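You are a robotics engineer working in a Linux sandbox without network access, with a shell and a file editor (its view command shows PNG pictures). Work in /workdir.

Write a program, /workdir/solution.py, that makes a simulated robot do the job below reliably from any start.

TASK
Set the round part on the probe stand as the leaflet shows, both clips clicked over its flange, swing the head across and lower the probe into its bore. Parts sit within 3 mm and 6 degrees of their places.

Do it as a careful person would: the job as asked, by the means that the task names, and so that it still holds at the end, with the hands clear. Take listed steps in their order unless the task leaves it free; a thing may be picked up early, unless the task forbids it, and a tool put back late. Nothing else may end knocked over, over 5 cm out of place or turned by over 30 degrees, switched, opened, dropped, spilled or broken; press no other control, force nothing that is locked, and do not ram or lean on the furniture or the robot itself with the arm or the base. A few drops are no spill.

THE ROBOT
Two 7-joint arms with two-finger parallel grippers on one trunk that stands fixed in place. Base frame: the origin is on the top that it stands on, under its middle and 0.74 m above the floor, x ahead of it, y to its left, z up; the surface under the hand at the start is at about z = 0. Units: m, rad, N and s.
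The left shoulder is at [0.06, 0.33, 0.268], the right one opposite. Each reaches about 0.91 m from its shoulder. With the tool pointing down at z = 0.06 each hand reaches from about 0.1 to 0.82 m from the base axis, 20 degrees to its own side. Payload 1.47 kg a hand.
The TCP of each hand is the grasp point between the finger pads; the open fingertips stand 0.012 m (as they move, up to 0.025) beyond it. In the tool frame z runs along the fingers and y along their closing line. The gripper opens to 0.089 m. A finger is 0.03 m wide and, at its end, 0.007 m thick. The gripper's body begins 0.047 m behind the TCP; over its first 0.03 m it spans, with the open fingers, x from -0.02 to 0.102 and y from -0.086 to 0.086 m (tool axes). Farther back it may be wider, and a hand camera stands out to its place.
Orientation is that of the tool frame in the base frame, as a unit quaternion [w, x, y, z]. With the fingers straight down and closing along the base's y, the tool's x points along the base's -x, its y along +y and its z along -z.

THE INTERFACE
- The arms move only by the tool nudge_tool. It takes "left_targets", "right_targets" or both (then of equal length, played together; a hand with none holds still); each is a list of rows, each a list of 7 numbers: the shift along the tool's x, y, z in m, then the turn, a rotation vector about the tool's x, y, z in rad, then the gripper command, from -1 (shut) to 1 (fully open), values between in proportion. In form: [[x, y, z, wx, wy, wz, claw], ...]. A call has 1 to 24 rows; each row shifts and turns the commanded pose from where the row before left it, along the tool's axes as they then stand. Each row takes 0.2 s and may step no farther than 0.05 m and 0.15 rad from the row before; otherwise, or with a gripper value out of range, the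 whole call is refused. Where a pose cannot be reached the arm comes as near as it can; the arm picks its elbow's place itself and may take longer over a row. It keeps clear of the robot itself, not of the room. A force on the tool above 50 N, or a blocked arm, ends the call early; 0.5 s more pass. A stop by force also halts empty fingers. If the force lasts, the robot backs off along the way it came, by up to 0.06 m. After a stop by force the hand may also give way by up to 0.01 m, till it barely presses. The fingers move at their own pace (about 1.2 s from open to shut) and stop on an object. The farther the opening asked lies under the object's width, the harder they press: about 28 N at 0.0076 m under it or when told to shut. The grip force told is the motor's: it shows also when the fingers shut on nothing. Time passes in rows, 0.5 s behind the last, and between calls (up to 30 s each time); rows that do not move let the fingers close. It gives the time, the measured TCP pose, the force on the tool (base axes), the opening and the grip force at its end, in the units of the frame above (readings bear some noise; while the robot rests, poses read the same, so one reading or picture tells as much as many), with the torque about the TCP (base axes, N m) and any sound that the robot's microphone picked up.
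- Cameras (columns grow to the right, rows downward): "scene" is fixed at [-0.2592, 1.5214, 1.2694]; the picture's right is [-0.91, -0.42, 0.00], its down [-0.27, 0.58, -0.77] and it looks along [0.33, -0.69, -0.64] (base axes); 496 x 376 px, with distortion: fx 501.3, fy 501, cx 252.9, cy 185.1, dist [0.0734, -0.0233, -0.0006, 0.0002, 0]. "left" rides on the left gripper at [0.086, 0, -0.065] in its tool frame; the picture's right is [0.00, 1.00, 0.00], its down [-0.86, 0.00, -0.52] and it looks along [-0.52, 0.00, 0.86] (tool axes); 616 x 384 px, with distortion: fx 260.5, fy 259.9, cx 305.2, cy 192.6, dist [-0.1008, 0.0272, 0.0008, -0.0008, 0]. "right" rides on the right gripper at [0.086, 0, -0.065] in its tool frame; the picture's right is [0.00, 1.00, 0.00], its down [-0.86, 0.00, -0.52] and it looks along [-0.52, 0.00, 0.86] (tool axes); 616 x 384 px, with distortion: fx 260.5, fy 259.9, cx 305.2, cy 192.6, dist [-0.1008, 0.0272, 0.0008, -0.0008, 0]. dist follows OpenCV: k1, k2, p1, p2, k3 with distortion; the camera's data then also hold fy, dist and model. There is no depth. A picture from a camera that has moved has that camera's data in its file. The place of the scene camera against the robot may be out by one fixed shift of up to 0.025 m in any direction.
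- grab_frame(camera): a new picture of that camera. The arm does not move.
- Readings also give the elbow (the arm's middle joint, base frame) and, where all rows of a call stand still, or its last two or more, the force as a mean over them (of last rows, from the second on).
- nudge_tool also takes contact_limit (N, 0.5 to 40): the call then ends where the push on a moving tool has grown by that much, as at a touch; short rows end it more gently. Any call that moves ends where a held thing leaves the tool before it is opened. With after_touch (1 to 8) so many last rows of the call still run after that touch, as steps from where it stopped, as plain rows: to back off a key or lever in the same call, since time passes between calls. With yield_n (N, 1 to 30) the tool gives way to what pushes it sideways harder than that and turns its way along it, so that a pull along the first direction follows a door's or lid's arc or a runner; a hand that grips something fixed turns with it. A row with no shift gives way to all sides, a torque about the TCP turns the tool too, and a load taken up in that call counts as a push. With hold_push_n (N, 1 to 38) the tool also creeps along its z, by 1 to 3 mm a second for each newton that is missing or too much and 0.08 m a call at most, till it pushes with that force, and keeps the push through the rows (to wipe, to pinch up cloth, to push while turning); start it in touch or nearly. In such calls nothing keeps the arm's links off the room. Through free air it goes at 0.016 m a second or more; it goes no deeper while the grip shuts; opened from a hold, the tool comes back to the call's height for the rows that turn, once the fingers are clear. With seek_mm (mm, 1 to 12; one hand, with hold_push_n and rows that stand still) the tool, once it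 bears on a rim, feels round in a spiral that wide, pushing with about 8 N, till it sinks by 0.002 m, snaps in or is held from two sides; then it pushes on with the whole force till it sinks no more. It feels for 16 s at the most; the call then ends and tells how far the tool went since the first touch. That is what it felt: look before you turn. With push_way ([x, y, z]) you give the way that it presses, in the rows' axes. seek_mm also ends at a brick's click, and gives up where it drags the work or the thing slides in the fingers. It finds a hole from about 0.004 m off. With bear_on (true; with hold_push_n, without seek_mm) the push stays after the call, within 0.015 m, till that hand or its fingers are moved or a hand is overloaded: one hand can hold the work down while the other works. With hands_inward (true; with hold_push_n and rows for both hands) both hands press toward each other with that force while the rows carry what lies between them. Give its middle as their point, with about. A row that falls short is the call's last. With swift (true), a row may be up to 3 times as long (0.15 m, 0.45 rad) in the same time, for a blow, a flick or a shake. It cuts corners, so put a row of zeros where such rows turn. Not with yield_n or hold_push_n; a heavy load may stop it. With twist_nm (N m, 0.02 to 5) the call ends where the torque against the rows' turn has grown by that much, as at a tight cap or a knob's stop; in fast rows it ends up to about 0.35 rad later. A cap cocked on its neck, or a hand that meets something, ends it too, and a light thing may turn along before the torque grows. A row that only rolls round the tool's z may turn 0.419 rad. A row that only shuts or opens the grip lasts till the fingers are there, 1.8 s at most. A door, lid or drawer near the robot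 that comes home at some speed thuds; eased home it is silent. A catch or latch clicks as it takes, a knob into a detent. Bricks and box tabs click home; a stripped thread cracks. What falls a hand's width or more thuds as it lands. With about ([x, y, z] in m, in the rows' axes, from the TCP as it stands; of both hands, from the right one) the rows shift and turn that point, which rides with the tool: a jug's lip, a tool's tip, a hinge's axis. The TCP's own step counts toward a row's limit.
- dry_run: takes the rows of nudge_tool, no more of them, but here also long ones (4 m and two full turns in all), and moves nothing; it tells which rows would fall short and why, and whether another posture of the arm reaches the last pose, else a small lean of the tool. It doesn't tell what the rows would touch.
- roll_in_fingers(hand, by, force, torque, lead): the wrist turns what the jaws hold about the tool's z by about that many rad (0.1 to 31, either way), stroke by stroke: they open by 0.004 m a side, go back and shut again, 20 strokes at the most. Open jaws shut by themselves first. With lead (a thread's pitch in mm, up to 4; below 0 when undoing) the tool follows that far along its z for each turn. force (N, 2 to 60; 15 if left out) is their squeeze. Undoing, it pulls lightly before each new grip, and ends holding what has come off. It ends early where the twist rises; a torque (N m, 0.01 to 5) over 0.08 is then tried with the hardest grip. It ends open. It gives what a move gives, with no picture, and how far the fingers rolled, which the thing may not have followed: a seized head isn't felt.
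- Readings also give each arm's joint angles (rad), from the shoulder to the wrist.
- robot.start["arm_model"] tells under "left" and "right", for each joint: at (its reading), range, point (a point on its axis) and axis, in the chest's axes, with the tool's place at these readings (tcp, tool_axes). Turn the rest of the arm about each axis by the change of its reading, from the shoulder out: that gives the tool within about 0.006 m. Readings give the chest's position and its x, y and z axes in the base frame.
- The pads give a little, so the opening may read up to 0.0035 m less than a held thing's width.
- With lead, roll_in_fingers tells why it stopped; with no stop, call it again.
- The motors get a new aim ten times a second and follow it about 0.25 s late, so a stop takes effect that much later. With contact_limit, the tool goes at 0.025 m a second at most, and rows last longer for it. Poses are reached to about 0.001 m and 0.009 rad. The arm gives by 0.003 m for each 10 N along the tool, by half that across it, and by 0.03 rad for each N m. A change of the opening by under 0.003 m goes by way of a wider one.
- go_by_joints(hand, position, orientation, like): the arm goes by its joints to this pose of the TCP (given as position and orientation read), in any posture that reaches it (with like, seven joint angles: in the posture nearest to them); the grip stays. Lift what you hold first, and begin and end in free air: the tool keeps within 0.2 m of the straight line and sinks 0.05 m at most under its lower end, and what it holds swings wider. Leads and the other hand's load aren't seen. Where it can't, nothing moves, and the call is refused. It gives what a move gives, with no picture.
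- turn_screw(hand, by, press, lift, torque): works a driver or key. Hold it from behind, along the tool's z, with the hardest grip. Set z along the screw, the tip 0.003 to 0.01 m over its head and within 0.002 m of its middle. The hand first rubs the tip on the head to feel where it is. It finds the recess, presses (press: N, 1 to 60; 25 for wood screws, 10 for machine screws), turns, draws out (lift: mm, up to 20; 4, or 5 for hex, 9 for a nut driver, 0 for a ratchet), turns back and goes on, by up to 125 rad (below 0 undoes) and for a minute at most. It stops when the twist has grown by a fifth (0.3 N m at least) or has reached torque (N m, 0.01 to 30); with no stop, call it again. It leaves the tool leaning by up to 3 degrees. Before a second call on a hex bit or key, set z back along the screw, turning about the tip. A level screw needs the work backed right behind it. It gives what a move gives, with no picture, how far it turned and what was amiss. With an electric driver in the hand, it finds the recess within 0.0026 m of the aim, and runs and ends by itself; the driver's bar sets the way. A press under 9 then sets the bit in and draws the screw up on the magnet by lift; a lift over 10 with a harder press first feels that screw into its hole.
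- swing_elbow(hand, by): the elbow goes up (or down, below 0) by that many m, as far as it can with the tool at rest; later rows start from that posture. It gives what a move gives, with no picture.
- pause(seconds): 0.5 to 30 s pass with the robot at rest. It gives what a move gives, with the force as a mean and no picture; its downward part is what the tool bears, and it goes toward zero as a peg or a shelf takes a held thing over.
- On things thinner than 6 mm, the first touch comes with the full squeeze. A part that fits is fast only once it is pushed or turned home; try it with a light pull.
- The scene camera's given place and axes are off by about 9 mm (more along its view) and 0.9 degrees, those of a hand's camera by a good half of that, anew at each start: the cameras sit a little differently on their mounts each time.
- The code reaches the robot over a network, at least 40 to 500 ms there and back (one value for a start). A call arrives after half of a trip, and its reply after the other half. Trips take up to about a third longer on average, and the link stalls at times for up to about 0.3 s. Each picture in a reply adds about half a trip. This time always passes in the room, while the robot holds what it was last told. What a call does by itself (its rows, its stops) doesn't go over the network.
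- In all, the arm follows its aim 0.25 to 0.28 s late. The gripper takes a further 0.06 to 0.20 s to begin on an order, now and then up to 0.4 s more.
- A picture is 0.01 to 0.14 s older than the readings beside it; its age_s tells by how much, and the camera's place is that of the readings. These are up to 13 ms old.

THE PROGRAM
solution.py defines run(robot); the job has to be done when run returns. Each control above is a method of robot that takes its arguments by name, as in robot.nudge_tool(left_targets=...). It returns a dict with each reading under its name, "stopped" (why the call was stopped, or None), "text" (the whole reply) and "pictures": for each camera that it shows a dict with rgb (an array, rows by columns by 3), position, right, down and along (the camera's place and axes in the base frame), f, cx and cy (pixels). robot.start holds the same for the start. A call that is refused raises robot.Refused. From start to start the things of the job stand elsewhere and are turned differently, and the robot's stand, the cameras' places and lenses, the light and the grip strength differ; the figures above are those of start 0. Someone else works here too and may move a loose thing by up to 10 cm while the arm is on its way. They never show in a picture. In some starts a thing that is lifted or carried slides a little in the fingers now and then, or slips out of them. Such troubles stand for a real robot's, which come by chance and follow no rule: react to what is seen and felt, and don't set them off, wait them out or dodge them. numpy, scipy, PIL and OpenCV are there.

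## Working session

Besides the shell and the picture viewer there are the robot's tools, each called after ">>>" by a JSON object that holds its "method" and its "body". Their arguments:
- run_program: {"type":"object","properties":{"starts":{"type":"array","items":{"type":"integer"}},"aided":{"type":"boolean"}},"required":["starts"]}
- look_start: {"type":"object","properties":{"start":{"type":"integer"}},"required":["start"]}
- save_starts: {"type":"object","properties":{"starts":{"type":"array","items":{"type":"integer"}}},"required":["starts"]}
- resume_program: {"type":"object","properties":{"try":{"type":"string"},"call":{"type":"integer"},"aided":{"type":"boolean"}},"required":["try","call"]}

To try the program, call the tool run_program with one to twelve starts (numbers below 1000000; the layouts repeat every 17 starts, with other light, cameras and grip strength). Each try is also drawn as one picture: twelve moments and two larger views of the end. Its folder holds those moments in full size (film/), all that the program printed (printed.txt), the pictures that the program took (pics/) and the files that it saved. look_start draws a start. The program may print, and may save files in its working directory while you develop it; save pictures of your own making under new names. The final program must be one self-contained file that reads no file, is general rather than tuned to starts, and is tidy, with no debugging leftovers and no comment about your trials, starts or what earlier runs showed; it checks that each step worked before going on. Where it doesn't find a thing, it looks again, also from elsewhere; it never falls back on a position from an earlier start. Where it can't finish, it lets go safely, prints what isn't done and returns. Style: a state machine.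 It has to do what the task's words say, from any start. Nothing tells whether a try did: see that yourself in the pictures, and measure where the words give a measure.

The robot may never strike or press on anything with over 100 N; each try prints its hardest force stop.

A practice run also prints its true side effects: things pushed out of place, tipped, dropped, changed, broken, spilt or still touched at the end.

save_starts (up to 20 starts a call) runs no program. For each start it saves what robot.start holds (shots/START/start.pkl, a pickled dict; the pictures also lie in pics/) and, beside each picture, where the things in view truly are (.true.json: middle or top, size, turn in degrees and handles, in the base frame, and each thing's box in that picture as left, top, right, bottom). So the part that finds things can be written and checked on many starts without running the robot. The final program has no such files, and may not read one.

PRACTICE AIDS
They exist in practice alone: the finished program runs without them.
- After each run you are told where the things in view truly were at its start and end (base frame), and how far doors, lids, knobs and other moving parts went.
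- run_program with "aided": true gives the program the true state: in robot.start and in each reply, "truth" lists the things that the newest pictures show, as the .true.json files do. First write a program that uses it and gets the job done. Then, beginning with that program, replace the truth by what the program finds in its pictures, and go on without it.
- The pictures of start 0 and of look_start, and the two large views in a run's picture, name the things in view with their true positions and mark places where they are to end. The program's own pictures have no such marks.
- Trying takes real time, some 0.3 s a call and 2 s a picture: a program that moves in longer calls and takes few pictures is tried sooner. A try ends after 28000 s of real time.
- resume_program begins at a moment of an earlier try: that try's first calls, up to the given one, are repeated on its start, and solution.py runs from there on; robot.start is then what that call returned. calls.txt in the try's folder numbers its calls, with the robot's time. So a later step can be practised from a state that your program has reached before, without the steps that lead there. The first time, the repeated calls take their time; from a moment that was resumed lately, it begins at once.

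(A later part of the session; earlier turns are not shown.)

View /workdir/pics/a.png

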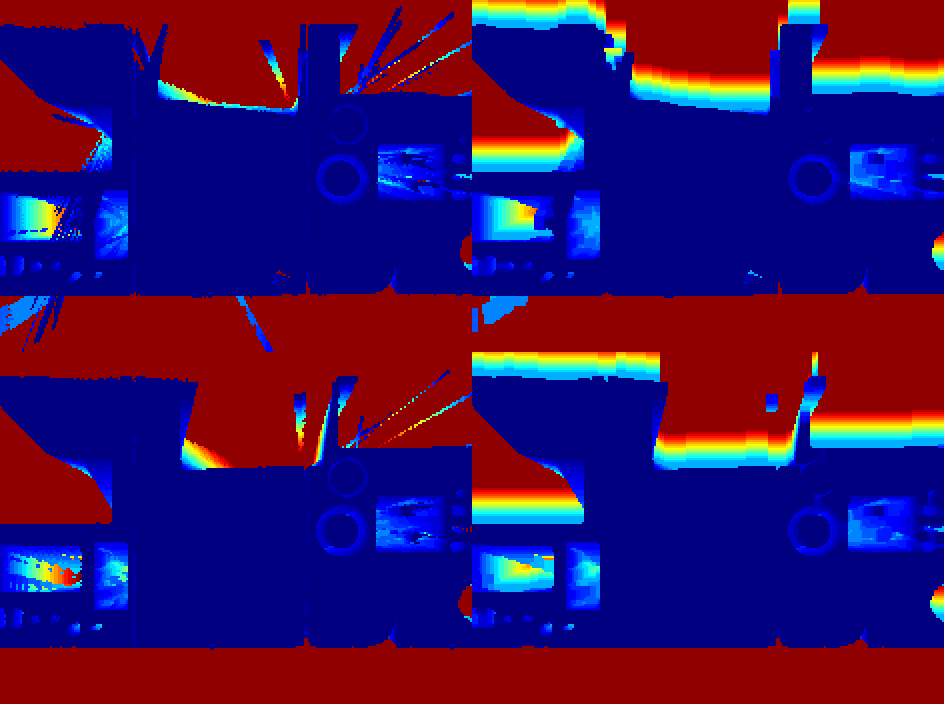

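>>> {"method": "run_program", "body": {"starts": [17,18,19,20,22,23,24,25], "aided": true}}

```text
start 17: the program ran to its end; ended at 178 s after 106 calls; force stops 0; side effects: none; picture: runs/021_start17/film.png
truly, at the start (base frame, m): glass insert middle [0.332, 0.675, 0.007], turned 53.0 degrees; round part middle [0.126, 0.548, 0.012], turned -125.0 degrees; centring pin middle [0.351, 0.215, 0.019], turned -169.0 degrees; centring pin middle [0.081, 0.405, 0.019], turned -157.0 degrees; centring pin middle [0.16, 0.37, 0.006], turned -149.0 degrees; stage clip middle [0.198, 0.33, 0.007], turned -29.0 degrees; stage clip middle [0.348, 0.356, 0.007], turned -23.0 degrees; blue mandrel middle [0.058, 0.75, 0.025], turned 90.0 degrees; blue mandrel middle [0.112, 0.75, 0.025], turned 90.0 degrees; blue mandrel middle [0.058, 0.804, 0.025], turned 90.0 degrees; datum ball middle [0.166, 0.75, 0.031], turned 90.0 degrees; blue mandrel middle [0.112, 0.804, 0.025], turned 90.0 degrees; datum ball middle [0.166, 0.804, 0.031], turned 90.0 degrees; carrying knob middle [-0.01, 0.818, 0.02], turned 90.0 degrees; mandrel holder middle [0.139, 0.777, 0.01], turned -90.0 degrees; datum ball middle [0.22, 0.804, 0.031], turned 90.0 degrees
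truly, at the end (base frame, m): glass insert middle [0.332, 0.675, 0.007], turned 53.0 degrees; round part middle [0.126, 0.548, 0.012], turned -125.0 degrees; centring pin middle [0.351, 0.215, 0.019], turned -169.0 degrees; centring pin middle [0.081, 0.405, 0.019], turned -157.0 degrees; centring pin middle [0.16, 0.37, 0.006], turned -149.0 degrees; stage clip middle [0.198, 0.33, 0.007], turned -29.0 degrees; stage clip middle [0.348, 0.356, 0.007], turned -23.0 degrees; pin holder middle [0.269, 0.34, 0.01], turned -90.0 degrees; swivel column middle [0.386, 0.518, 0.118], turned to 0.0 degrees (shut 0.0, open 90.0); blue bezel middle [0.276, 0.088, 0.004], turned -90.0 degrees; small probe head middle [0.37, 0.6, 0.2], slid to 0.0 (shut 0.0, open 0.05); clear window ring middle [0.436, 0.071, 0.004], turned 90.0 degrees; leaflet middle [0.586, 0.473, 0.133], turned -99.0 degrees; datum ball middle [0.166, 0.75, 0.031], turned 90.0 degrees; mandrel holder middle [0.139, 0.777, 0.01], turned -90.0 degrees
truly, parts that move: small probe head slides from 0 (shut) to 50 (open) mm: 0 at the start, 0 to 0 on the way, 0 at the end; swivel column turns from 0 (shut) to 90 (open) degrees: 0 at the start, 0 to 0 on the way, 0 at the end
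real 322 cpu 51 things 8

start 18: the program ran to its end; ended at 183 s after 99 calls; force stops 0; side effects: none; picture: runs/021_start18/film.png
truly, at the start (base frame, m): glass insert middle [0.248, 0.472, 0.007], turned -74.0 degrees; round part middle [0.412, 0.451, 0.012], turned 124.0 degrees; centring pin middle [0.135, 0.239, 0.019], turned 46.0 degrees; centring pin middle [0.434, 0.239, 0.019], turned -155.0 degrees; centring pin middle [0.364, 0.024, 0.019], turned -148.0 degrees; stage clip middle [0.167, 0.078, 0.007], turned 103.0 degrees; stage clip middle [0.134, 0.111, 0.007], turned -176.0 degrees; small probe head middle [0.37, 0.4, 0.2], slid to 0.0 (shut 0.0, open 0.05); swivel column middle [0.386, 0.318, 0.118], turned to 0.0 degrees (shut 0.0, open 90.0); leaflet middle [0.609, 0.245, 0.133], turned -94.0 degrees; clear window ring middle [0.436, -0.129, 0.004], turned 90.0 degrees; blue bezel middle [0.276, -0.112, 0.004], turned -90.0 degrees; pin holder middle [0.229, 0.129, 0.01], turned -60.0 degrees; leaflet middle [0.623, -0.315, 0.133], turned -90.0 degrees; leaflet middle [0.393, 0.785, 0.133], turned -90.0 degrees
truly, at the end (base frame, m): glass insert middle [0.248, 0.472, 0.007], turned -74.0 degrees; round part middle [0.412, 0.451, 0.012], turned 124.0 degrees; centring pin middle [0.135, 0.239, 0.019], turned 46.0 degrees; centring pin middle [0.434, 0.239, 0.019], turned -155.0 degrees; centring pin middle [0.364, 0.024, 0.019], turned -148.0 degrees; stage clip middle [0.167, 0.078, 0.007], turned 103.0 degrees; stage clip middle [0.134, 0.111, 0.007], turned -176.0 degrees; pin holder middle [0.229, 0.129, 0.01], turned -60.0 degrees; blue bezel middle [0.276, -0.112, 0.004], turned -90.0 degrees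; swivel column middle [0.386, 0.318, 0.118], turned to 0.0 degrees (shut 0.0, open 90.0); small probe head middle [0.37, 0.4, 0.2], slid to 0.0 (shut 0.0, open 0.05); clear window ring middle [0.436, -0.129, 0.004], turned 90.0 degrees; datum ball middle [0.166, 0.55, 0.031], turned 90.0 degrees
truly, parts that move: small probe head slides from 0 (shut) to 50 (open) mm: 0 at the start, 0 to 0 on the way, 0 at the end; swivel column turns from 0 (shut) to 90 (open) degrees: 0 at the start, 0 to 0 on the way, 0 at the end
real 317 cpu 52 things 8

start 19: the program ran to its end; ended at 257 s after 106 calls; force stops 0; side effects: none; picture: runs/021_start19/film.png
truly, at the start (base frame, m): glass insert middle [0.136, 0.204, 0.007], turned -99.0 degrees; round part middle [0.36, 0.503, 0.012], turned 99.0 degrees; centring pin middle [0.169, 0.31, 0.019], turned 12.0 degrees; centring pin middle [0.387, 0.225, 0.019], turned -104.0 degrees; centring pin middle [0.365, 0.064, 0.019], turned -96.0 degrees; stage clip middle [0.172, 0.401, 0.007], turned 133.0 degrees; stage clip middle [0.401, 0.148, 0.007], turned -169.0 degrees; datum ball middle [0.166, 0.604, 0.031], turned 90.0 degrees; datum ball middle [0.22, 0.604, 0.031], turned 90.0 degrees; inspection pallet middle [0.159, 0.785, 0.037], turned -90.0 degrees; blue mandrel middle [0.112, 0.604, 0.025], turned 90.0 degrees; leaflet middle [0.393, 0.785, 0.133], turned -90.0 degrees; datum ball middle [0.166, 0.55, 0.031], turned 90.0 degrees; blue mandrel middle [0.058, 0.604, 0.025], turned 90.0 degrees; mandrel holder middle [0.139, 0.577, 0.01], turned -90.0 degrees; blue mandrel middle [0.112, 0.55, 0.025], turned 90.0 degrees
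truly, at the end (base frame, m): glass insert middle [0.136, 0.204, 0.007], turned -99.0 degrees; round part middle [0.36, 0.503, 0.012], turned 99.0 degrees; centring pin middle [0.169, 0.31, 0.019], turned 12.0 degrees; centring pin middle [0.387, 0.225, 0.019], turned -104.0 degrees; centring pin middle [0.365, 0.064, 0.019], turned -96.0 degrees; stage clip middle [0.172, 0.401, 0.007], turned 133.0 degrees; stage clip middle [0.401, 0.148, 0.007], turned -169.0 degrees; pin holder middle [0.269, 0.14, 0.01], turned -90.0 degrees; swivel column middle [0.386, 0.318, 0.118], turned to 0.2 degrees (shut 0.0, open 90.0); leaflet middle [0.581, 0.202, 0.133], turned -79.0 degrees; small probe head middle [0.37, 0.4, 0.2], slid to 0.0 (shut 0.0, open 0.05); clear window ring middle [0.436, -0.129, 0.004], turned 90.0 degrees; blue bezel middle [0.276, -0.112, 0.004], turned -90.0 degrees
truly, parts that move: small probe head slides from 0 (shut) to 50 (open) mm: 0 at the start, 0 to 0 on the way, 0 at the end; swivel column turns from 0 (shut) to 90 (open) degrees: 0.2 at the start, 0.2 to 0.2 on the way, 0.2 at the end
real 393 cpu 70 things 8

start 20: the program ran to its end; ended at 205 s after 109 calls; force stops 0; side effects: none; picture: runs/021_start20/film.png
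truly, at the start (base frame, m): glass insert middle [0.205, 0.534, 0.007], turned -24.0 degrees; round part middle [0.109, 0.432, 0.012], turned -171.0 degrees; centring pin middle [0.175, 0.312, 0.019], turned -8.0 degrees; centring pin middle [0.386, 0.234, 0.019], turned -78.0 degrees; centring pin middle [0.312, 0.126, 0.019], turned -60.0 degrees; stage clip middle [0.175, 0.244, 0.007], turned 59.0 degrees; stage clip middle [0.139, 0.164, 0.007], turned 51.0 degrees; blue mandrel middle [0.058, 0.704, 0.025], turned 90.0 degrees; blue mandrel middle [0.112, 0.704, 0.025], turned 90.0 degrees; clear window ring middle [0.436, -0.029, 0.004], turned 90.0 degrees; blue mandrel middle [0.058, 0.65, 0.025], turned 90.0 degrees; datum ball middle [0.166, 0.704, 0.031], turned 90.0 degrees; carrying knob middle [-0.01, 0.718, 0.02], turned 90.0 degrees; blue mandrel middle [0.112, 0.65, 0.025], turned 90.0 degrees; carrying knob middle [-0.01, 0.78, 0.02], turned 90.0 degrees; blue bezel middle [0.276, -0.012, 0.004], turned -90.0 degrees
truly, at the end (base frame, m): glass insert middle [0.205, 0.534, 0.007], turned -24.0 degrees; round part middle [0.109, 0.432, 0.012], turned -171.0 degrees; centring pin middle [0.175, 0.312, 0.019], turned -8.0 degrees; centring pin middle [0.386, 0.234, 0.019], turned -78.0 degrees; centring pin middle [0.312, 0.126, 0.019], turned -60.0 degrees; stage clip middle [0.175, 0.244, 0.007], turned 59.0 degrees; stage clip middle [0.139, 0.164, 0.007], turned 51.0 degrees; pin holder middle [0.269, 0.24, 0.01], turned -90.0 degrees; blue bezel middle [0.276, -0.012, 0.004], turned -90.0 degrees; swivel column middle [0.386, 0.418, 0.118], turned to 0.0 degrees (shut 0.0, open 90.0); clear window ring middle [0.436, -0.029, 0.004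], turned 90.0 degrees; small probe head middle [0.37, 0.5, 0.2], slid to 0.0 (shut 0.0, open 0.05); lamp housing middle [0.291, -0.215, 0.037], turned -90.0 degrees
truly, parts that move: small probe head slides from 0 (shut) to 50 (open) mm: 0 at the start, 0 to 0 on the way, 0 at the end; swivel column turns from 0 (shut) to 90 (open) degrees: 0 at the start, 0 to 0 on the way, 0 at the end
real 367 cpu 73 things 8

start 22: the program ran to its end; ended at 203 s after 102 calls; force stops 0; side effects: none; picture: runs/021_start22/film.png
truly, at the start (base frame, m): glass insert middle [0.112, 0.231, 0.007], turned 2.0 degrees; round part middle [0.357, 0.496, 0.012], turned -131.0 degrees; centring pin middle [0.417, 0.164, 0.019], turned -115.0 degrees; centring pin middle [0.164, 0.271, 0.019], turned 70.0 degrees; centring pin middle [0.097, 0.116, 0.019], turned -163.0 degrees; stage clip middle [0.361, 0.089, 0.007], turned -101.0 degrees; stage clip middle [0.163, 0.159, 0.007], turned 26.0 degrees; small probe head middle [0.37, 0.4, 0.2], slid to 0.0 (shut 0.0, open 0.05); swivel column middle [0.386, 0.318, 0.118], turned to 0.0 degrees (shut 0.0, open 90.0); leaflet middle [0.571, 0.224, 0.133], turned -87.0 degrees; datum ball middle [0.22, 0.604, 0.031], turned 90.0 degrees; clear window ring middle [0.436, -0.129, 0.004], turned 90.0 degrees; datum ball middle [0.166, 0.604, 0.031], turned 90.0 degrees; pin holder middle [0.269, 0.14, 0.01], turned -90.0 degrees; mandrel holder middle [0.139, 0.577, 0.01], turned -90.0 degrees; blue bezel middle [0.276, -0.112, 0.004], turned -90.0 degrees
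truly, at the end (base frame, m): glass insert middle [0.112, 0.231, 0.007], turned 2.0 degrees; round part middle [0.357, 0.496, 0.012], turned -131.0 degrees; centring pin middle [0.417, 0.164, 0.019], turned -115.0 degrees; centring pin middle [0.164, 0.271, 0.019], turned 70.0 degrees; centring pin middle [0.097, 0.116, 0.019], turned -163.0 degrees; stage clip middle [0.361, 0.089, 0.007], turned -101.0 degrees; stage clip middle [0.177, 0.08, 0.007], turned 11.0 degrees; pin holder middle [0.269, 0.14, 0.01], turned -90.0 degrees; blue bezel middle [0.276, -0.112, 0.004], turned -90.0 degrees; swivel column middle [0.386, 0.318, 0.118], turned to 0.0 degrees (shut 0.0, open 90.0); clear window ring middle [0.436, -0.129, 0.004], turned 90.0 degrees; small probe head middle [0.37, 0.4, 0.2], slid to 0.0 (shut 0.0, open 0.05); leaflet middle [0.571, 0.224, 0.133], turned -87.0 degrees; lamp housing middle [0.291, -0.315, 0.037], turned -90.0 degrees
truly, parts that move: small probe head slides from 0 (shut) to 50 (open) mm: 0 at the start, 0 to 0 on the way, 0 at the end; swivel column turns from 0 (shut) to 90 (open) degrees: 0 at the start, 0 to 0 on the way, 0 at the end
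real 364 cpu 67 things 7

start 23: the program ran to its end; ended at 259 s after 145 calls; force stops 0; side effects: none; picture: runs/021_start23/film.png
truly, at the start (base frame, m): glass insert middle [0.172, 0.484, 0.007], turned 33.0 degrees; round part middle [0.354, 0.5, 0.012], turned 59.0 degrees; centring pin middle [0.28, 0.265, 0.019], turned -64.0 degrees; centring pin middle [0.314, 0.045, 0.019], turned 74.0 degrees; centring pin middle [0.38, 0.193, 0.019], turned -103.0 degrees; stage clip middle [0.067, 0.25, 0.01], turned -113.0 degrees; stage clip middle [0.393, 0.267, 0.007], turned 23.0 degrees; small probe head middle [0.37, 0.45, 0.2], slid to 0.0 (shut 0.0, open 0.05); swivel column middle [0.386, 0.368, 0.118], turned to 0.0 degrees (shut 0.0, open 90.0); leaflet middle [0.623, -0.265, 0.133], turned -90.0 degrees; leaflet middle [0.596, 0.263, 0.133], turned -87.0 degrees; lamp housing middle [0.291, -0.265, 0.037], turned -90.0 degrees; clear window ring middle [0.436, -0.079, 0.004], turned 90.0 degrees; leaflet middle [0.393, 0.835, 0.133], turned -90.0 degrees; mandrel holder middle [0.139, 0.627, 0.01], turned -90.0 degrees; pin holder middle [0.269, 0.19, 0.01], turned -90.0 degrees
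truly, at the end (base frame, m): glass insert middle [0.172, 0.484, 0.007], turned 33.0 degrees; round part middle [0.354, 0.5, 0.012], turned 59.0 degrees; centring pin middle [0.28, 0.265, 0.019], turned -64.0 degrees; centring pin middle [0.314, 0.045, 0.019], turned 74.0 degrees; centring pin middle [0.38, 0.193, 0.019], turned -103.0 degrees; stage clip middle [0.067, 0.25, 0.01], turned -113.0 degrees; stage clip middle [0.393, 0.267, 0.007], turned 23.0 degrees; swivel column middle [0.386, 0.368, 0.118], turned to 0.0 degrees (shut 0.0, open 90.0); leaflet middle [0.596, 0.263, 0.133], turned -87.0 degrees; pin holder middle [0.269, 0.19, 0.01], turned -90.0 degrees; small probe head middle [0.37, 0.45, 0.2], slid to 0.0 (shut 0.0, open 0.05); clear window ring middle [0.436, -0.079, 0.004], turned 90.0 degrees; blue bezel middle [0.276, -0.062, 0.004], turned -90.0 degrees
truly, parts that move: small probe head slides from 0 (shut) to 50 (open) mm: 0 at the start, 0 to 0 on the way, 0 at the end; swivel column turns from 0 (shut) to 90 (open) degrees: 0 at the start, 0 to 0 on the way, 0 at the end
real 429 cpu 81 things 8

start 24: the program ran to its end; ended at 181 s after 96 calls; force stops 0; side effects: none; picture: runs/021_start24/film.png
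truly, at the start (base frame, m): glass insert middle [0.11, 0.639, 0.007], turned 137.0 degrees; round part middle [0.358, 0.684, 0.012], turned -108.0 degrees; centring pin middle [0.147, 0.54, 0.019], turned -163.0 degrees; centring pin middle [0.259, 0.383, 0.019], turned -41.0 degrees; centring pin middle [0.189, 0.395, 0.019], turned -2.0 degrees; stage clip middle [0.075, 0.556, 0.007], turned 39.0 degrees; stage clip middle [0.274, 0.266, 0.007], turned -178.0 degrees; blue mandrel middle [0.058, 0.75, 0.025], turned 90.0 degrees; blue mandrel middle [0.112, 0.75, 0.025], turned 90.0 degrees; blue mandrel middle [0.058, 0.804, 0.025], turned 90.0 degrees; datum ball middle [0.166, 0.75, 0.031], turned 90.0 degrees; blue mandrel middle [0.112, 0.804, 0.025], turned 90.0 degrees; datum ball middle [0.166, 0.804, 0.031], turned 90.0 degrees; carrying knob middle [-0.01, 0.818, 0.02], turned 90.0 degrees; mandrel holder middle [0.139, 0.777, 0.01], turned -90.0 degrees; datum ball middle [0.22, 0.804, 0.031], turned 90.0 degrees
truly, at the end (base frame, m): glass insert middle [0.11, 0.639, 0.007], turned 137.0 degrees; round part middle [0.358, 0.684, 0.012], turned -108.0 degrees; centring pin middle [0.147, 0.54, 0.019], turned -163.0 degrees; centring pin middle [0.259, 0.383, 0.019], turned -41.0 degrees; centring pin middle [0.189, 0.395, 0.019], turned -2.0 degrees; stage clip middle [0.075, 0.556, 0.007], turned 39.0 degrees; stage clip middle [0.274, 0.266, 0.007], turned -178.0 degrees; pin holder middle [0.345, 0.284, 0.01], turned -94.0 degrees; blue bezel middle [0.276, 0.088, 0.004], turned -90.0 degrees; clear window ring middle [0.436, 0.071, 0.004], turned 90.0 degrees; swivel column middle [0.386, 0.518, 0.118], turned to 0.0 degrees (shut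 0.0, open 90.0); leaflet middle [0.576, 0.366, 0.133], turned -87.0 degrees; small probe head middle [0.37, 0.6, 0.2], slid to 0.0 (shut 0.0, open 0.05); lamp housing middle [0.291, -0.115, 0.037], turned -90.0 degrees
truly, parts that move: small probe head slides from 0 (shut) to 50 (open) mm: 0 at the start, 0 to 0 on the way, 0 at the end; swivel column turns from 0 (shut) to 90 (open) degrees: 0 at the start, 0 to 0 on the way, 0 at the end
real 323 cpu 51 things 7

start 25: the program ran to its end; ended at 244 s after 105 calls; force stops 0; side effects: none; picture: runs/021_start25/film.png
truly, at the start (base frame, m): glass insert middle [0.379, 0.482, 0.007], turned 31.0 degrees; round part middle [0.168, 0.769, 0.012], turned -67.0 degrees; centring pin middle [0.239, 0.523, 0.012], turned -69.0 degrees; centring pin middle [0.309, 0.311, 0.019], turned 180.0 degrees; centring pin middle [0.272, 0.348, 0.006], turned 166.0 degrees; stage clip middle [0.244, 0.33, 0.007], turned -178.0 degrees; stage clip middle [0.154, 0.65, 0.007], turned -67.0 degrees; leaflet middle [0.623, -0.015, 0.133], turned -90.0 degrees; clear window ring middle [0.436, 0.171, 0.004], turned 90.0 degrees; lamp housing middle [0.291, -0.015, 0.037], turned -90.0 degrees; small probe head middle [0.37, 0.7, 0.2], slid to 0.0 (shut 0.0, open 0.05); blue mandrel middle [0.058, 0.85, 0.025], turned 90.0 degrees; blue mandrel middle [0.112, 0.85, 0.025], turned 90.0 degrees; datum ball middle [0.166, 0.85, 0.031], turned 90.0 degrees; blue mandrel middle [0.058, 0.904, 0.025], turned 90.0 degrees; blue bezel middle [0.276, 0.188, 0.004], turned -90.0 degrees
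truly, at the end (base frame, m): glass insert middle [0.379, 0.482, 0.007], turned 31.0 degrees; round part middle [0.168, 0.769, 0.012], turned -67.0 degrees; centring pin middle [0.239, 0.523, 0.012], turned -69.0 degrees; centring pin middle [0.309, 0.311, 0.019], turned 180.0 degrees; centring pin middle [0.272, 0.348, 0.006], turned 166.0 degrees; stage clip middle [0.244, 0.33, 0.007], turned -178.0 degrees; stage clip middle [0.154, 0.65, 0.007], turned -67.0 degrees; datum ball middle [0.166, 0.85, 0.031], turned 90.0 degrees; blue mandrel middle [0.112, 0.85, 0.025], turned 90.0 degrees; swivel column middle [0.386, 0.618, 0.118], turned to 0.0 degrees (shut 0.0, open 90.0); blue mandrel middle [0.058, 0.85, 0.025], turned 90.0 degrees; small probe head middle [0.37, 0.7, 0.2], slid to 0.0 (shut 0.0, open 0.05); mandrel holder middle [0.139, 0.877, 0.01], turned -90.0 degrees; datum ball middle [0.166, 0.904, 0.031], turned 90.0 degrees; datum ball middle [0.22, 0.904, 0.031], turned 90.0 degrees; blue mandrel middle [0.112, 0.904, 0.025], turned 90.0 degrees
truly, parts that move: small probe head slides from 0 (shut) to 50 (open) mm: 0 at the start, 0 to 0 on the way, 0 at the end; swivel column turns from 0 (shut) to 90 (open) degrees: 0 at the start, 0 to 0 on the way, 0 at the end
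real 381 cpu 65 things 7
```

```bash
cd /workdir; for s in 17 18 19 20 22 23 24 25; do echo "== $s"; grep -E "SETBACK|REFUSED" runs/021_start$s/log.txt | cut -c1-150 | awk '{$1="";print}' | cut -c1-70 | sort | uniq -c; sed -n '/END/,$p' runs/021_start$s/log.txt | tail -n +2 | grep -v -E "glass|round part"; done
```

```text
== 17
      6  go_by_joints REFUSED it found no way there; nothing moved [ 0.63 -0.3
      2  go_by_joints REFUSED it found no way there; nothing moved [ 1.01 -0.5
#     holder q0.80 mid [269.1 340.    9. ] tilt 0.0 axis -139 x 0/0
#     centring pin q0.91 mid [ 81.3 405.   18.3] tilt 1.8 axis 81 x 111/-2
#     centring pin q0.86 mid [351.  215.2  17.9] tilt 0.6 axis -116 x 34/1
#     centring pin q0.83 mid [160.5 370.1   5.3] tilt 90.6 axis 121 x 31/10
#     clip q0.68 mid [348.  355.8   5.8] tilt 86.2 axis -78 x -168/-3
#     clip q0.62 mid [199.1 329.7   6.4] tilt 89.4 axis -155 x -65/-5
== 18
#     holder q0.77 mid [229. 128.  10.] tilt 0.0 axis -123 x 30/0
#     centring pin q0.85 mid [365.1  23.   17.6] tilt 0.4 axis 115 x -154/0
#     centring pin q0.82 mid [135.5 238.8  17.8] tilt 1.7 axis -116 x -67/-1
#     centring pin q0.79 mid [434.4 238.7  17.5] tilt 0.6 axis 119 x -37/1
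#     clip q0.68 mid [135.2 111.1   6.5] tilt 87.8 axis 130 x 40/-4
#     clip q0.26 mid [184.2  88.8  15.3] tilt 101.0 axis 162 x 85/49
== 19
#     holder q0.81 mid [267.8 139.4   9.1] tilt 0.0 axis -106 x -0/0
#     centring pin q0.80 mid [386.1 224.8  18.1] tilt 0.7 axis -54 x 9/-0
#     centring pin q0.80 mid [364.4  63.2  18.2] tilt 0.6 axis 95 x -4/0
#     centring pin q0.64 mid [168.3 309.8  18.2] tilt 0.8 axis -35 x -125/0
#     clip q0.67 mid [171.  400.    6.7] tilt 88.4 axis 77 x -13/-4
#     clip q0.63 mid [400.3 147.7   7. ] tilt 88.7 axis 136 x 46/-6
== 20
      1  go_by_joints REFUSED it found no way there; nothing moved [-0.58 -0.2
      3  go_by_joints REFUSED it found no way there; nothing moved [-0.61 -0.2
      5  go_by_joints REFUSED it found no way there; nothing moved [-0.66 -0.3
#     holder q0.78 mid [268.3 239.9   9.6] tilt 0.0 axis -114 x -0/0
#     centring pin q0.81 mid [385.6 234.2  18. ] tilt 0.3 axis -14 x 123/0
#     centring pin q0.80 mid [312.1 126.3  18. ] tilt 0.9 axis 124 x -168/-0
#     centring pin q0.72 mid [174.1 312.3  18. ] tilt 1.6 axis 99 x -130/1
#     clip q0.69 mid [173.8 244.4   6.6] tilt 86.5 axis 5 x -85/-6
#     clip q0.60 mid [137.8 165.    7.1] tilt 89.0 axis -4 x -94/-5
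== 22
#     holder q0.28 mid [268.7 140.1   9. ] tilt 0.0 axis -91 x -180/-0
#     centring pin q0.83 mid [417.  164.6  18.6] tilt 2.1 axis -138 x -155/-2
#     centring pin q0.80 mid [163.1 271.4  18.3] tilt 1.8 axis -42 x -13/-2
#     centring pin q0.80 mid [ 97.2 116.8  18. ] tilt 0.8 axis -80 x -50/-1
#     clip q0.70 mid [360.7  89.4   8. ] tilt 88.5 axis -156 x 114/-5
#     clip q0.62 mid [176.7  81.4   7.2] tilt 89.2 axis -45 x -135/-5
== 23
      1  SETBACK the clip is not where it was
      2  go_by_joints REFUSED it found no way there; nothing moved [ 0.62 -0.4
      3  go_by_joints REFUSED it found no way there; nothing moved [ 0.69 -0.5
      1  go_by_joints REFUSED it found no way there; nothing moved [ 1.74 -0.6
      3  go_by_joints REFUSED it found no way there; nothing moved [ 1.88 -0.6
#     holder q0.79 mid [269.6 190.3   9.1] tilt 0.0 axis -144 x 0/0
#     centring pin q0.77 mid [380.5 192.6  18.1] tilt 2.5 axis 83 x 128/-2
#     centring pin q0.73 mid [314.6  45.   18.8] tilt 2.5 axis 82 x -60/2
#     centring pin q0.72 mid [280.5 265.3  18.1] tilt 2.1 axis 27 x -167/2
#     clip q0.65 mid [393.1 268.3   7. ] tilt 89.1 axis -32 x -122/-5
#     clip q0.53 mid [ 68.4 247.1  14.9] tilt 35.0 axis 140 x -174/-26
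== 24
#     centring pin q0.75 mid [147.  539.   18.4] tilt 1.3 axis 89 x 142/-1
#     centring pin q0.74 mid [189.6 394.5  18.2] tilt 1.3 axis -48 x 173/1
#     centring pin q0.73 mid [259.6 381.8  18.2] tilt 0.9 axis 171 x -175/-1
#     clip q0.63 mid [ 74.4 555.6   6.4] tilt 86.2 axis -16 x -106/-3
#     clip q0.58 mid [274.  264.6   6.7] tilt 87.2 axis 126 x 37/-3
== 25
#     holder q0.82 mid [268.7 439.9   9.3] tilt 0.0 axis -148 x -0/0
#     centring pin q0.81 mid [238.3 522.1  11.9] tilt 57.5 axis -91 x -137/-48
#     centring pin q0.81 mid [271.2 347.9   6.1] tilt 88.7 axis -104 x 168/-63
#     centring pin q0.64 mid [308.5 310.8  18.8] tilt 3.0 axis -163 x -133/-3
#     clip q0.62 mid [243.9 329.3   6.9] tilt 87.2 axis 127 x 38/-2
#     clip q0.58 mid [154.2 650.5   7.3] tilt 90.1 axis -121 x 149/-5
```

>>> {"method": "run_program", "body": {"starts": [26,27,28,29,30,31,32,33], "aided": true}}

```text
start 26: the program ran to its end; ended at 225 s after 106 calls; force stops 1, the hardest at 50 N; side effects: none; picture: runs/022_start26/film.png
truly, at the start (base frame, m): glass insert middle [0.332, 0.7, 0.007], turned 154.0 degrees; round part middle [0.118, 0.499, 0.012], turned 167.0 degrees; centring pin middle [0.24, 0.425, 0.019], turned 40.0 degrees; centring pin middle [0.193, 0.333, 0.019], turned -72.0 degrees; centring pin middle [0.388, 0.38, 0.019], turned 106.0 degrees; stage clip middle [0.403, 0.42, 0.007], turned 63.0 degrees; stage clip middle [0.197, 0.258, 0.007], turned -84.0 degrees; blue mandrel middle [0.058, 0.75, 0.025], turned 90.0 degrees; blue mandrel middle [0.112, 0.75, 0.025], turned 90.0 degrees; blue mandrel middle [0.058, 0.804, 0.025], turned 90.0 degrees; datum ball middle [0.166, 0.75, 0.031], turned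 90.0 degrees; blue mandrel middle [0.112, 0.804, 0.025], turned 90.0 degrees; datum ball middle [0.166, 0.804, 0.031], turned 90.0 degrees; carrying knob middle [-0.01, 0.818, 0.02], turned 90.0 degrees; mandrel holder middle [0.139, 0.777, 0.01], turned -90.0 degrees; datum ball middle [0.22, 0.804, 0.031], turned 90.0 degrees
truly, at the end (base frame, m): glass insert middle [0.332, 0.7, 0.007], turned 154.0 degrees; round part middle [0.118, 0.499, 0.012], turned 167.0 degrees; centring pin middle [0.24, 0.425, 0.019], turned 40.0 degrees; centring pin middle [0.193, 0.333, 0.019], turned -72.0 degrees; centring pin middle [0.388, 0.38, 0.019], turned 106.0 degrees; stage clip middle [0.403, 0.42, 0.007], turned 63.0 degrees; stage clip middle [0.197, 0.258, 0.007], turned -84.0 degrees; pin holder middle [0.28, 0.32, 0.01], turned -82.0 degrees; blue bezel middle [0.276, 0.088, 0.004], turned -90.0 degrees; swivel column middle [0.386, 0.518, 0.118], turned to 0.0 degrees (shut 0.0, open 90.0); clear window ring middle [0.436, 0.071, 0.004], turned 90.0 degrees; leaflet middle [0.561, 0.361, 0.133], turned -88.0 degrees; small probe head middle [0.37, 0.6, 0.2], slid to 0.0 (shut 0.0, open 0.05); lamp housing middle [0.292, -0.115, 0.037], turned -90.0 degrees
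truly, parts that move: small probe head slides from 0 (shut) to 50 (open) mm: 0 at the start, 0 to 0 on the way, 0 at the end; swivel column turns from 0 (shut) to 90 (open) degrees: 0 at the start, 0 to 0 on the way, 0 at the end
real 330 cpu 86 things 8

start 27: the program crashed; ended at 19 s after 11 calls; force stops 0; side effects: none; picture: runs/022_start27/film.png
truly, at the start (base frame, m): glass insert middle [0.318, 0.694, 0.007], turned -121.0 degrees; round part middle [0.152, 0.658, 0.012], turned 6.0 degrees; centring pin middle [0.252, 0.266, 0.006], turned -8.0 degrees; centring pin middle [0.146, 0.481, 0.019], turned 26.0 degrees; centring pin middle [0.32, 0.235, 0.019], turned 79.0 degrees; stage clip middle [0.373, 0.257, 0.007], turned 52.0 degrees; stage clip middle [0.205, 0.387, 0.007], turned 177.0 degrees; leaflet middle [0.623, -0.115, 0.133], turned -90.0 degrees; blue mandrel middle [0.058, 0.75, 0.025], turned 90.0 degrees; blue mandrel middle [0.112, 0.75, 0.025], turned 90.0 degrees; blue mandrel middle [0.058, 0.804, 0.025], turned 90.0 degrees; datum ball middle [0.166, 0.75, 0.031], turned 90.0 degrees; blue mandrel middle [0.112, 0.804, 0.025], turned 90.0 degrees; clear window ring middle [0.436, 0.071, 0.004], turned 90.0 degrees; datum ball middle [0.166, 0.804, 0.031], turned 90.0 degrees; carrying knob middle [-0.01, 0.818, 0.02], turned 90.0 degrees
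truly, at the end (base frame, m): glass insert middle [0.318, 0.694, 0.007], turned -121.0 degrees; round part middle [0.152, 0.658, 0.012], turned 6.0 degrees; centring pin middle [0.252, 0.266, 0.006], turned -8.0 degrees; centring pin middle [0.146, 0.481, 0.019], turned 26.0 degrees; centring pin middle [0.32, 0.235, 0.019], turned 79.0 degrees; stage clip middle [0.373, 0.257, 0.007], turned 52.0 degrees; stage clip middle [0.205, 0.387, 0.007], turned 177.0 degrees; clear window ring middle [0.436, 0.071, 0.004], turned 90.0 degrees; leaflet middle [0.6, 0.455, 0.133], turned -90.0 degrees; swivel column middle [0.386, 0.518, 0.118], turned to 0.0 degrees (shut 0.0, open 90.0); blue bezel middle [0.276, 0.088, 0.004], turned -90.0 degrees; pin holder middle [0.273, 0.349, 0.01], turned -97.0 degrees; small probe head middle [0.37, 0.6, 0.2], slid to 0.0 (shut 0.0, open 0.05); leaflet middle [0.623, -0.115, 0.133], turned -90.0 degrees
truly, parts that move: small probe head slides from 0 (shut) to 50 (open) mm: 0 at the start, 0 to 0 on the way, 0 at the end; swivel column turns from 0 (shut) to 90 (open) degrees: 0 at the start, 0 to 0 on the way, 0 at the end
Traceback (most recent call last):
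  File "solution.py", line 1533, in run
    job.step(job.get_ready); job.step(job.find_stand); job.save('choose')
                             ~~~~~~~~^^^^^^^^^^^^^^^^
  File "solution.py", line 1501, in step
    try: nxt=state()
             ~~~~~^^
  File "solution.py", line 1339, in find_stand
    raise Setback("the stand is not to be seen")
<run_path>.Setback: the stand is not to be seen

start 28: the program ran to its end; ended at 170 s after 90 calls; force stops 0; side effects: pallet leaflet was pushed out of place; picture: runs/022_start28/film.png
truly, at the start (base frame, m): glass insert middle [0.148, 0.66, 0.007], turned 18.0 degrees; round part middle [0.347, 0.694, 0.012], turned 96.0 degrees; centring pin middle [0.381, 0.381, 0.019], turned 86.0 degrees; centring pin middle [0.173, 0.583, 0.019], turned -131.0 degrees; centring pin middle [0.124, 0.575, 0.019], turned -129.0 degrees; stage clip middle [0.247, 0.618, 0.007], turned 30.0 degrees; stage clip middle [0.232, 0.192, 0.007], turned 66.0 degrees; leaflet middle [0.623, -0.115, 0.133], turned -90.0 degrees; blue mandrel middle [0.058, 0.75, 0.025], turned 90.0 degrees; clear window ring middle [0.436, 0.071, 0.004], turned 90.0 degrees; blue mandrel middle [0.112, 0.75, 0.025], turned 90.0 degrees; blue mandrel middle [0.058, 0.804, 0.025], turned 90.0 degrees; datum ball middle [0.166, 0.75, 0.031], turned 90.0 degrees; blue mandrel middle [0.112, 0.804, 0.025], turned 90.0 degrees; datum ball middle [0.166, 0.804, 0.031], turned 90.0 degrees; carrying knob middle [-0.01, 0.818, 0.02], turned 90.0 degrees
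truly, at the end (base frame, m): glass insert middle [0.148, 0.66, 0.007], turned 18.0 degrees; round part middle [0.347, 0.694, 0.012], turned 96.0 degrees; centring pin middle [0.381, 0.381, 0.019], turned 86.0 degrees; centring pin middle [0.173, 0.583, 0.019], turned -131.0 degrees; centring pin middle [0.124, 0.575, 0.019], turned -129.0 degrees; stage clip middle [0.247, 0.618, 0.007], turned 30.0 degrees; stage clip middle [0.232, 0.192, 0.007], turned 66.0 degrees; small probe head middle [0.37, 0.6, 0.2], slid to 0.0 (shut 0.0, open 0.05); datum ball middle [0.166, 0.75, 0.031], turned 90.0 degrees; swivel column middle [0.386, 0.518, 0.118], turned to 0.0 degrees (shut 0.0, open 90.0); blue mandrel middle [0.112, 0.75, 0.025], turned 90.0 degrees; datum ball middle [0.22, 0.804, 0.031], turned 90.0 degrees; mandrel holder middle [0.139, 0.777, 0.01], turned -90.0 degrees; datum ball middle [0.166, 0.804, 0.031], turned 90.0 degrees; blue mandrel middle [0.058, 0.75, 0.025], turned 90.0 degrees; pin holder middle [0.269, 0.34, 0.01], turned -90.0 degrees
truly, parts that move: small probe head slides from 0 (shut) to 50 (open) mm: 0 at the start, 0 to 0 on the way, 0 at the end; swivel column turns from 0 (shut) to 90 (open) degrees: 0 at the start, 0 to 0 on the way, 0 at the end
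real 244 cpu 47 things 8

start 29: the program ran to its end; ended at 175 s after 104 calls; force stops 0; side effects: none; picture: runs/022_start29/film.png
truly, at the start (base frame, m): glass insert middle [0.218, 0.529, 0.007], turned 157.0 degrees; round part middle [0.077, 0.488, 0.012], turned -30.0 degrees; centring pin middle [0.236, 0.14, 0.019], turned 132.0 degrees; centring pin middle [0.141, 0.211, 0.019], turned -44.0 degrees; centring pin middle [0.477, 0.352, 0.019], turned 106.0 degrees; stage clip middle [0.145, 0.457, 0.01], turned -26.0 degrees; stage clip middle [0.186, 0.274, 0.007], turned -176.0 degrees; blue mandrel middle [0.058, 0.704, 0.025], turned 90.0 degrees; blue mandrel middle [0.112, 0.704, 0.025], turned 90.0 degrees; clear window ring middle [0.436, -0.029, 0.004], turned 90.0 degrees; blue mandrel middle [0.058, 0.65, 0.025], turned 90.0 degrees; carrying knob middle [-0.01, 0.718, 0.02], turned 90.0 degrees; datum ball middle [0.166, 0.704, 0.031], turned 90.0 degrees; blue mandrel middle [0.112, 0.65, 0.025], turned 90.0 degrees; carrying knob middle [-0.01, 0.78, 0.02], turned 90.0 degrees; datum ball middle [0.166, 0.65, 0.031], turned 90.0 degrees
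truly, at the end (base frame, m): round part middle [0.077, 0.488, 0.012], turned -30.0 degrees; centring pin middle [0.236, 0.14, 0.019], turned 132.0 degrees; centring pin middle [0.141, 0.211, 0.019], turned -44.0 degrees; centring pin middle [0.477, 0.352, 0.019], turned 106.0 degrees; stage clip middle [0.145, 0.457, 0.01], turned -26.0 degrees; stage clip middle [0.186, 0.274, 0.007], turned -176.0 degrees; pin holder middle [0.269, 0.24, 0.01], turned -90.0 degrees; swivel column middle [0.386, 0.418, 0.118], turned to 0.0 degrees (shut 0.0, open 90.0); blue bezel middle [0.276, -0.012, 0.004], turned -90.0 degrees; small probe head middle [0.37, 0.5, 0.2], slid to 0.0 (shut 0.0, open 0.05); clear window ring middle [0.436, -0.029, 0.004], turned 90.0 degrees; blue mandrel middle [0.112, 0.65, 0.025], turned 90.0 degrees; blue mandrel middle [0.058, 0.65, 0.025], turned 90.0 degrees; leaflet middle [0.614, 0.332, 0.133], turned -89.0 degrees; mandrel holder middle [0.139, 0.677, 0.01], turned -90.0 degrees
truly, parts that move: small probe head slides from 0 (shut) to 50 (open) mm: 0 at the start, 0 to 0 on the way, 0 at the end; swivel column turns from 0 (shut) to 90 (open) degrees: 0 at the start, 0 to 0 on the way, 0 at the end
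real 251 cpu 47 things 8

start 30: the program ran to its end; ended at 245 s after 121 calls; force stops 0; side effects: none; picture: runs/022_start30/film.png
truly, at the start (base frame, m): glass insert middle [0.348, 0.656, 0.007], turned 74.0 degrees; round part middle [0.406, 0.361, 0.012], turned 32.0 degrees; centring pin middle [0.205, 0.207, 0.006], turned 5.0 degrees; centring pin middle [0.197, 0.25, 0.006], turned 163.0 degrees; centring pin middle [0.16, 0.486, 0.019], turned 88.0 degrees; stage clip middle [0.325, 0.248, 0.007], turned 110.0 degrees; stage clip middle [0.24, 0.615, 0.007], turned 47.0 degrees; blue mandrel middle [0.058, 0.75, 0.025], turned 90.0 degrees; blue mandrel middle [0.112, 0.75, 0.025], turned 90.0 degrees; blue mandrel middle [0.058, 0.804, 0.025], turned 90.0 degrees; datum ball middle [0.166, 0.75, 0.031], turned 90.0 degrees; blue mandrel middle [0.112, 0.804, 0.025], turned 90.0 degrees; datum ball middle [0.166, 0.804, 0.031], turned 90.0 degrees; clear window ring middle [0.436, 0.071, 0.004], turned 90.0 degrees; carrying knob middle [-0.01, 0.818, 0.02], turned 90.0 degrees; mandrel holder middle [0.139, 0.777, 0.01], turned -90.0 degrees
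truly, at the end (base frame, m): glass insert middle [0.348, 0.656, 0.007], turned 74.0 degrees; round part middle [0.406, 0.361, 0.012], turned 32.0 degrees; centring pin middle [0.205, 0.207, 0.006], turned 5.0 degrees; centring pin middle [0.197, 0.25, 0.006], turned 163.0 degrees; centring pin middle [0.16, 0.486, 0.019], turned 88.0 degrees; stage clip middle [0.325, 0.248, 0.007], turned 110.0 degrees; pin holder middle [0.258, 0.332, 0.01], turned -93.0 degrees; blue bezel middle [0.276, 0.088, 0.004], turned -90.0 degrees; clear window ring middle [0.436, 0.071, 0.004], turned 90.0 degrees; swivel column middle [0.386, 0.518, 0.118], turned to 0.0 degrees (shut 0.0, open 90.0); leaflet middle [0.623, 0.413, 0.133], turned -91.0 degrees; small probe head middle [0.37, 0.6, 0.2], slid to 0.0 (shut 0.0, open 0.05); lamp housing middle [0.291, -0.115, 0.037], turned -90.0 degrees
truly, parts that move: small probe head slides from 0 (shut) to 50 (open) mm: 0 at the start, 0 to 0 on the way, 0 at the end; swivel column turns from 0 (shut) to 90 (open) degrees: 0 at the start, 0 to 0 on the way, 0 at the end
real 334 cpu 73 things 8

start 31: the program ran to its end; ended at 204 s after 91 calls; force stops 0; side effects: none; picture: runs/022_start31/film.png
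truly, at the start (base frame, m): glass insert middle [0.2, 0.463, 0.007], turned 4.0 degrees; round part middle [0.389, 0.182, 0.012], turned 174.0 degrees; centring pin middle [0.259, 0.228, 0.019], turned -23.0 degrees; centring pin middle [0.096, 0.436, 0.019], turned -71.0 degrees; centring pin middle [0.214, 0.001, 0.019], turned 47.0 degrees; stage clip middle [0.148, 0.231, 0.007], turned -82.0 degrees; stage clip middle [0.375, 0.107, 0.007], turned -74.0 degrees; carrying knob middle [-0.01, 0.68, 0.02], turned 90.0 degrees; leaflet middle [0.594, 0.182, 0.133], turned -88.0 degrees; black thumb nut middle [0.014, 0.742, 0.007], turned 90.0 degrees; swivel column middle [0.386, 0.318, 0.118], turned to 0.0 degrees (shut 0.0, open 90.0); blue mandrel middle [0.058, 0.604, 0.025], turned 90.0 degrees; blue mandrel middle [0.112, 0.604, 0.025], turned 90.0 degrees; carrying knob middle [-0.01, 0.618, 0.02], turned 90.0 degrees; black thumb nut middle [0.014, 0.8, 0.007], turned 90.0 degrees; pin holder middle [0.269, 0.14, 0.01], turned -90.0 degrees
truly, at the end (base frame, m): glass insert middle [0.2, 0.463, 0.007], turned 4.0 degrees; round part middle [0.389, 0.182, 0.012], turned 174.0 degrees; centring pin middle [0.259, 0.228, 0.019], turned -23.0 degrees; centring pin middle [0.096, 0.436, 0.019], turned -71.0 degrees; centring pin middle [0.214, 0.001, 0.019], turned 47.0 degrees; stage clip middle [0.148, 0.231, 0.007], turned -82.0 degrees; stage clip middle [0.375, 0.107, 0.007], turned -74.0 degrees; pin holder middle [0.269, 0.14, 0.01], turned -90.0 degrees; swivel column middle [0.386, 0.318, 0.118], turned to 0.0 degrees (shut 0.0, open 90.0); leaflet middle [0.594, 0.182, 0.133], turned -88.0 degrees; blue bezel middle [0.276, -0.112, 0.004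], turned -90.0 degrees; clear window ring middle [0.436, -0.129, 0.004], turned 90.0 degrees; small probe head middle [0.37, 0.4, 0.2], slid to 0.0 (shut 0.0, open 0.05); lamp housing middle [0.292, -0.315, 0.037], turned -90.0 degrees
truly, parts that move: swivel column turns from 0 (shut) to 90 (open) degrees: 0 at the start, 0 to 0 on the way, 0 at the end; small probe head slides from 0 (shut) to 50 (open) mm: 0 at the start, 0 to 0 on the way, 0 at the end
real 277 cpu 45 things 8

start 32: the program ran to its end; ended at 211 s after 91 calls; force stops 0; side effects: none; picture: runs/022_start32/film.png
truly, at the start (base frame, m): glass insert middle [0.218, 0.657, 0.007], turned -125.0 degrees; round part middle [0.389, 0.646, 0.012], turned -152.0 degrees; centring pin middle [0.187, 0.336, 0.019], turned 114.0 degrees; centring pin middle [0.144, 0.462, 0.019], turned -27.0 degrees; centring pin middle [0.442, 0.22, 0.019], turned -34.0 degrees; stage clip middle [0.148, 0.593, 0.016], turned 46.0 degrees; stage clip middle [0.356, 0.318, 0.007], turned 79.0 degrees; blue mandrel middle [0.058, 0.75, 0.025], turned 90.0 degrees; blue mandrel middle [0.112, 0.75, 0.025], turned 90.0 degrees; blue mandrel middle [0.058, 0.804, 0.025], turned 90.0 degrees; datum ball middle [0.166, 0.75, 0.031], turned 90.0 degrees; blue mandrel middle [0.112, 0.804, 0.025], turned 90.0 degrees; datum ball middle [0.166, 0.804, 0.031], turned 90.0 degrees; carrying knob middle [-0.01, 0.818, 0.02], turned 90.0 degrees; mandrel holder middle [0.139, 0.777, 0.01], turned -90.0 degrees; clear window ring middle [0.436, 0.071, 0.004], turned 90.0 degrees
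truly, at the end (base frame, m): glass insert middle [0.218, 0.657, 0.007], turned -125.0 degrees; round part middle [0.389, 0.646, 0.012], turned -152.0 degrees; centring pin middle [0.187, 0.336, 0.019], turned 114.0 degrees; centring pin middle [0.144, 0.462, 0.019], turned -27.0 degrees; centring pin middle [0.442, 0.22, 0.019], turned -34.0 degrees; stage clip middle [0.148, 0.593, 0.016], turned 46.0 degrees; stage clip middle [0.356, 0.318, 0.007], turned 79.0 degrees; datum ball middle [0.166, 0.75, 0.031], turned 90.0 degrees; blue mandrel middle [0.112, 0.75, 0.025], turned 90.0 degrees; blue mandrel middle [0.058, 0.75, 0.025], turned 90.0 degrees; mandrel holder middle [0.139, 0.777, 0.01], turned -90.0 degrees; datum ball middle [0.166, 0.804, 0.031], turned 90.0 degrees; blue mandrel middle [0.112, 0.804, 0.025], turned 90.0 degrees; datum ball middle [0.22, 0.804, 0.031], turned 90.0 degrees; blue mandrel middle [0.058, 0.804, 0.025], turned 90.0 degrees; small probe head middle [0.37, 0.6, 0.2], slid to 0.0 (shut 0.0, open 0.05)
truly, parts that move: small probe head slides from 0 (shut) to 50 (open) mm: 0 at the start, 0 to 0 on the way, 0 at the end; swivel column turns from 0 (shut) to 90 (open) degrees: 0 at the start, 0 to 0 on the way, 0 at the end
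real 272 cpu 46 things 8

start 33: the program ran to its end; ended at 214 s after 92 calls; force stops 0; side effects: none; picture: runs/022_start33/film.png
truly, at the start (base frame, m): glass insert middle [0.117, 0.551, 0.007], turned 21.0 degrees; round part middle [0.089, 0.443, 0.012], turned -172.0 degrees; centring pin middle [0.057, 0.227, 0.019], turned 154.0 degrees; centring pin middle [0.157, 0.272, 0.019], turned -171.0 degrees; centring pin middle [0.295, 0.153, 0.019], turned 86.0 degrees; stage clip middle [0.397, 0.31, 0.007], turned -157.0 degrees; stage clip middle [0.242, 0.132, 0.007], turned -110.0 degrees; clear window ring middle [0.436, -0.029, 0.004], turned 90.0 degrees; blue mandrel middle [0.058, 0.704, 0.025], turned 90.0 degrees; blue mandrel middle [0.112, 0.704, 0.025], turned 90.0 degrees; blue mandrel middle [0.058, 0.65, 0.025], turned 90.0 degrees; carrying knob middle [-0.01, 0.718, 0.02], turned 90.0 degrees; datum ball middle [0.166, 0.704, 0.031], turned 90.0 degrees; blue mandrel middle [0.112, 0.65, 0.025], turned 90.0 degrees; carrying knob middle [-0.01, 0.78, 0.02], turned 90.0 degrees; datum ball middle [0.166, 0.65, 0.031], turned 90.0 degrees
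truly, at the end (base frame, m): glass insert middle [0.117, 0.551, 0.007], turned 21.0 degrees; round part middle [0.089, 0.443, 0.012], turned -172.0 degrees; centring pin middle [0.057, 0.227, 0.019], turned 154.0 degrees; centring pin middle [0.157, 0.272, 0.019], turned -171.0 degrees; centring pin middle [0.295, 0.153, 0.019], turned 86.0 degrees; stage clip middle [0.397, 0.31, 0.007], turned -157.0 degrees; stage clip middle [0.242, 0.132, 0.007], turned -110.0 degrees; pin holder middle [0.269, 0.24, 0.01], turned -90.0 degrees; blue bezel middle [0.276, -0.012, 0.004], turned -90.0 degrees; clear window ring middle [0.436, -0.029, 0.004], turned 90.0 degrees; swivel column middle [0.386, 0.418, 0.118], turned to 0.0 degrees (shut 0.0, open 90.0); lamp housing middle [0.291, -0.215, 0.037], turned -90.0 degrees; leaflet middle [0.589, 0.263, 0.133], turned -92.0 degrees; small probe head middle [0.37, 0.5, 0.2], slid to 0.0 (shut 0.0, open 0.05)
truly, parts that move: small probe head slides from 0 (shut) to 50 (open) mm: 0 at the start, 0 to 0 on the way, 0 at the end; swivel column turns from 0 (shut) to 90 (open) degrees: 0 at the start, 0 to 0 on the way, 0 at the end
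real 286 cpu 56 things 8
```

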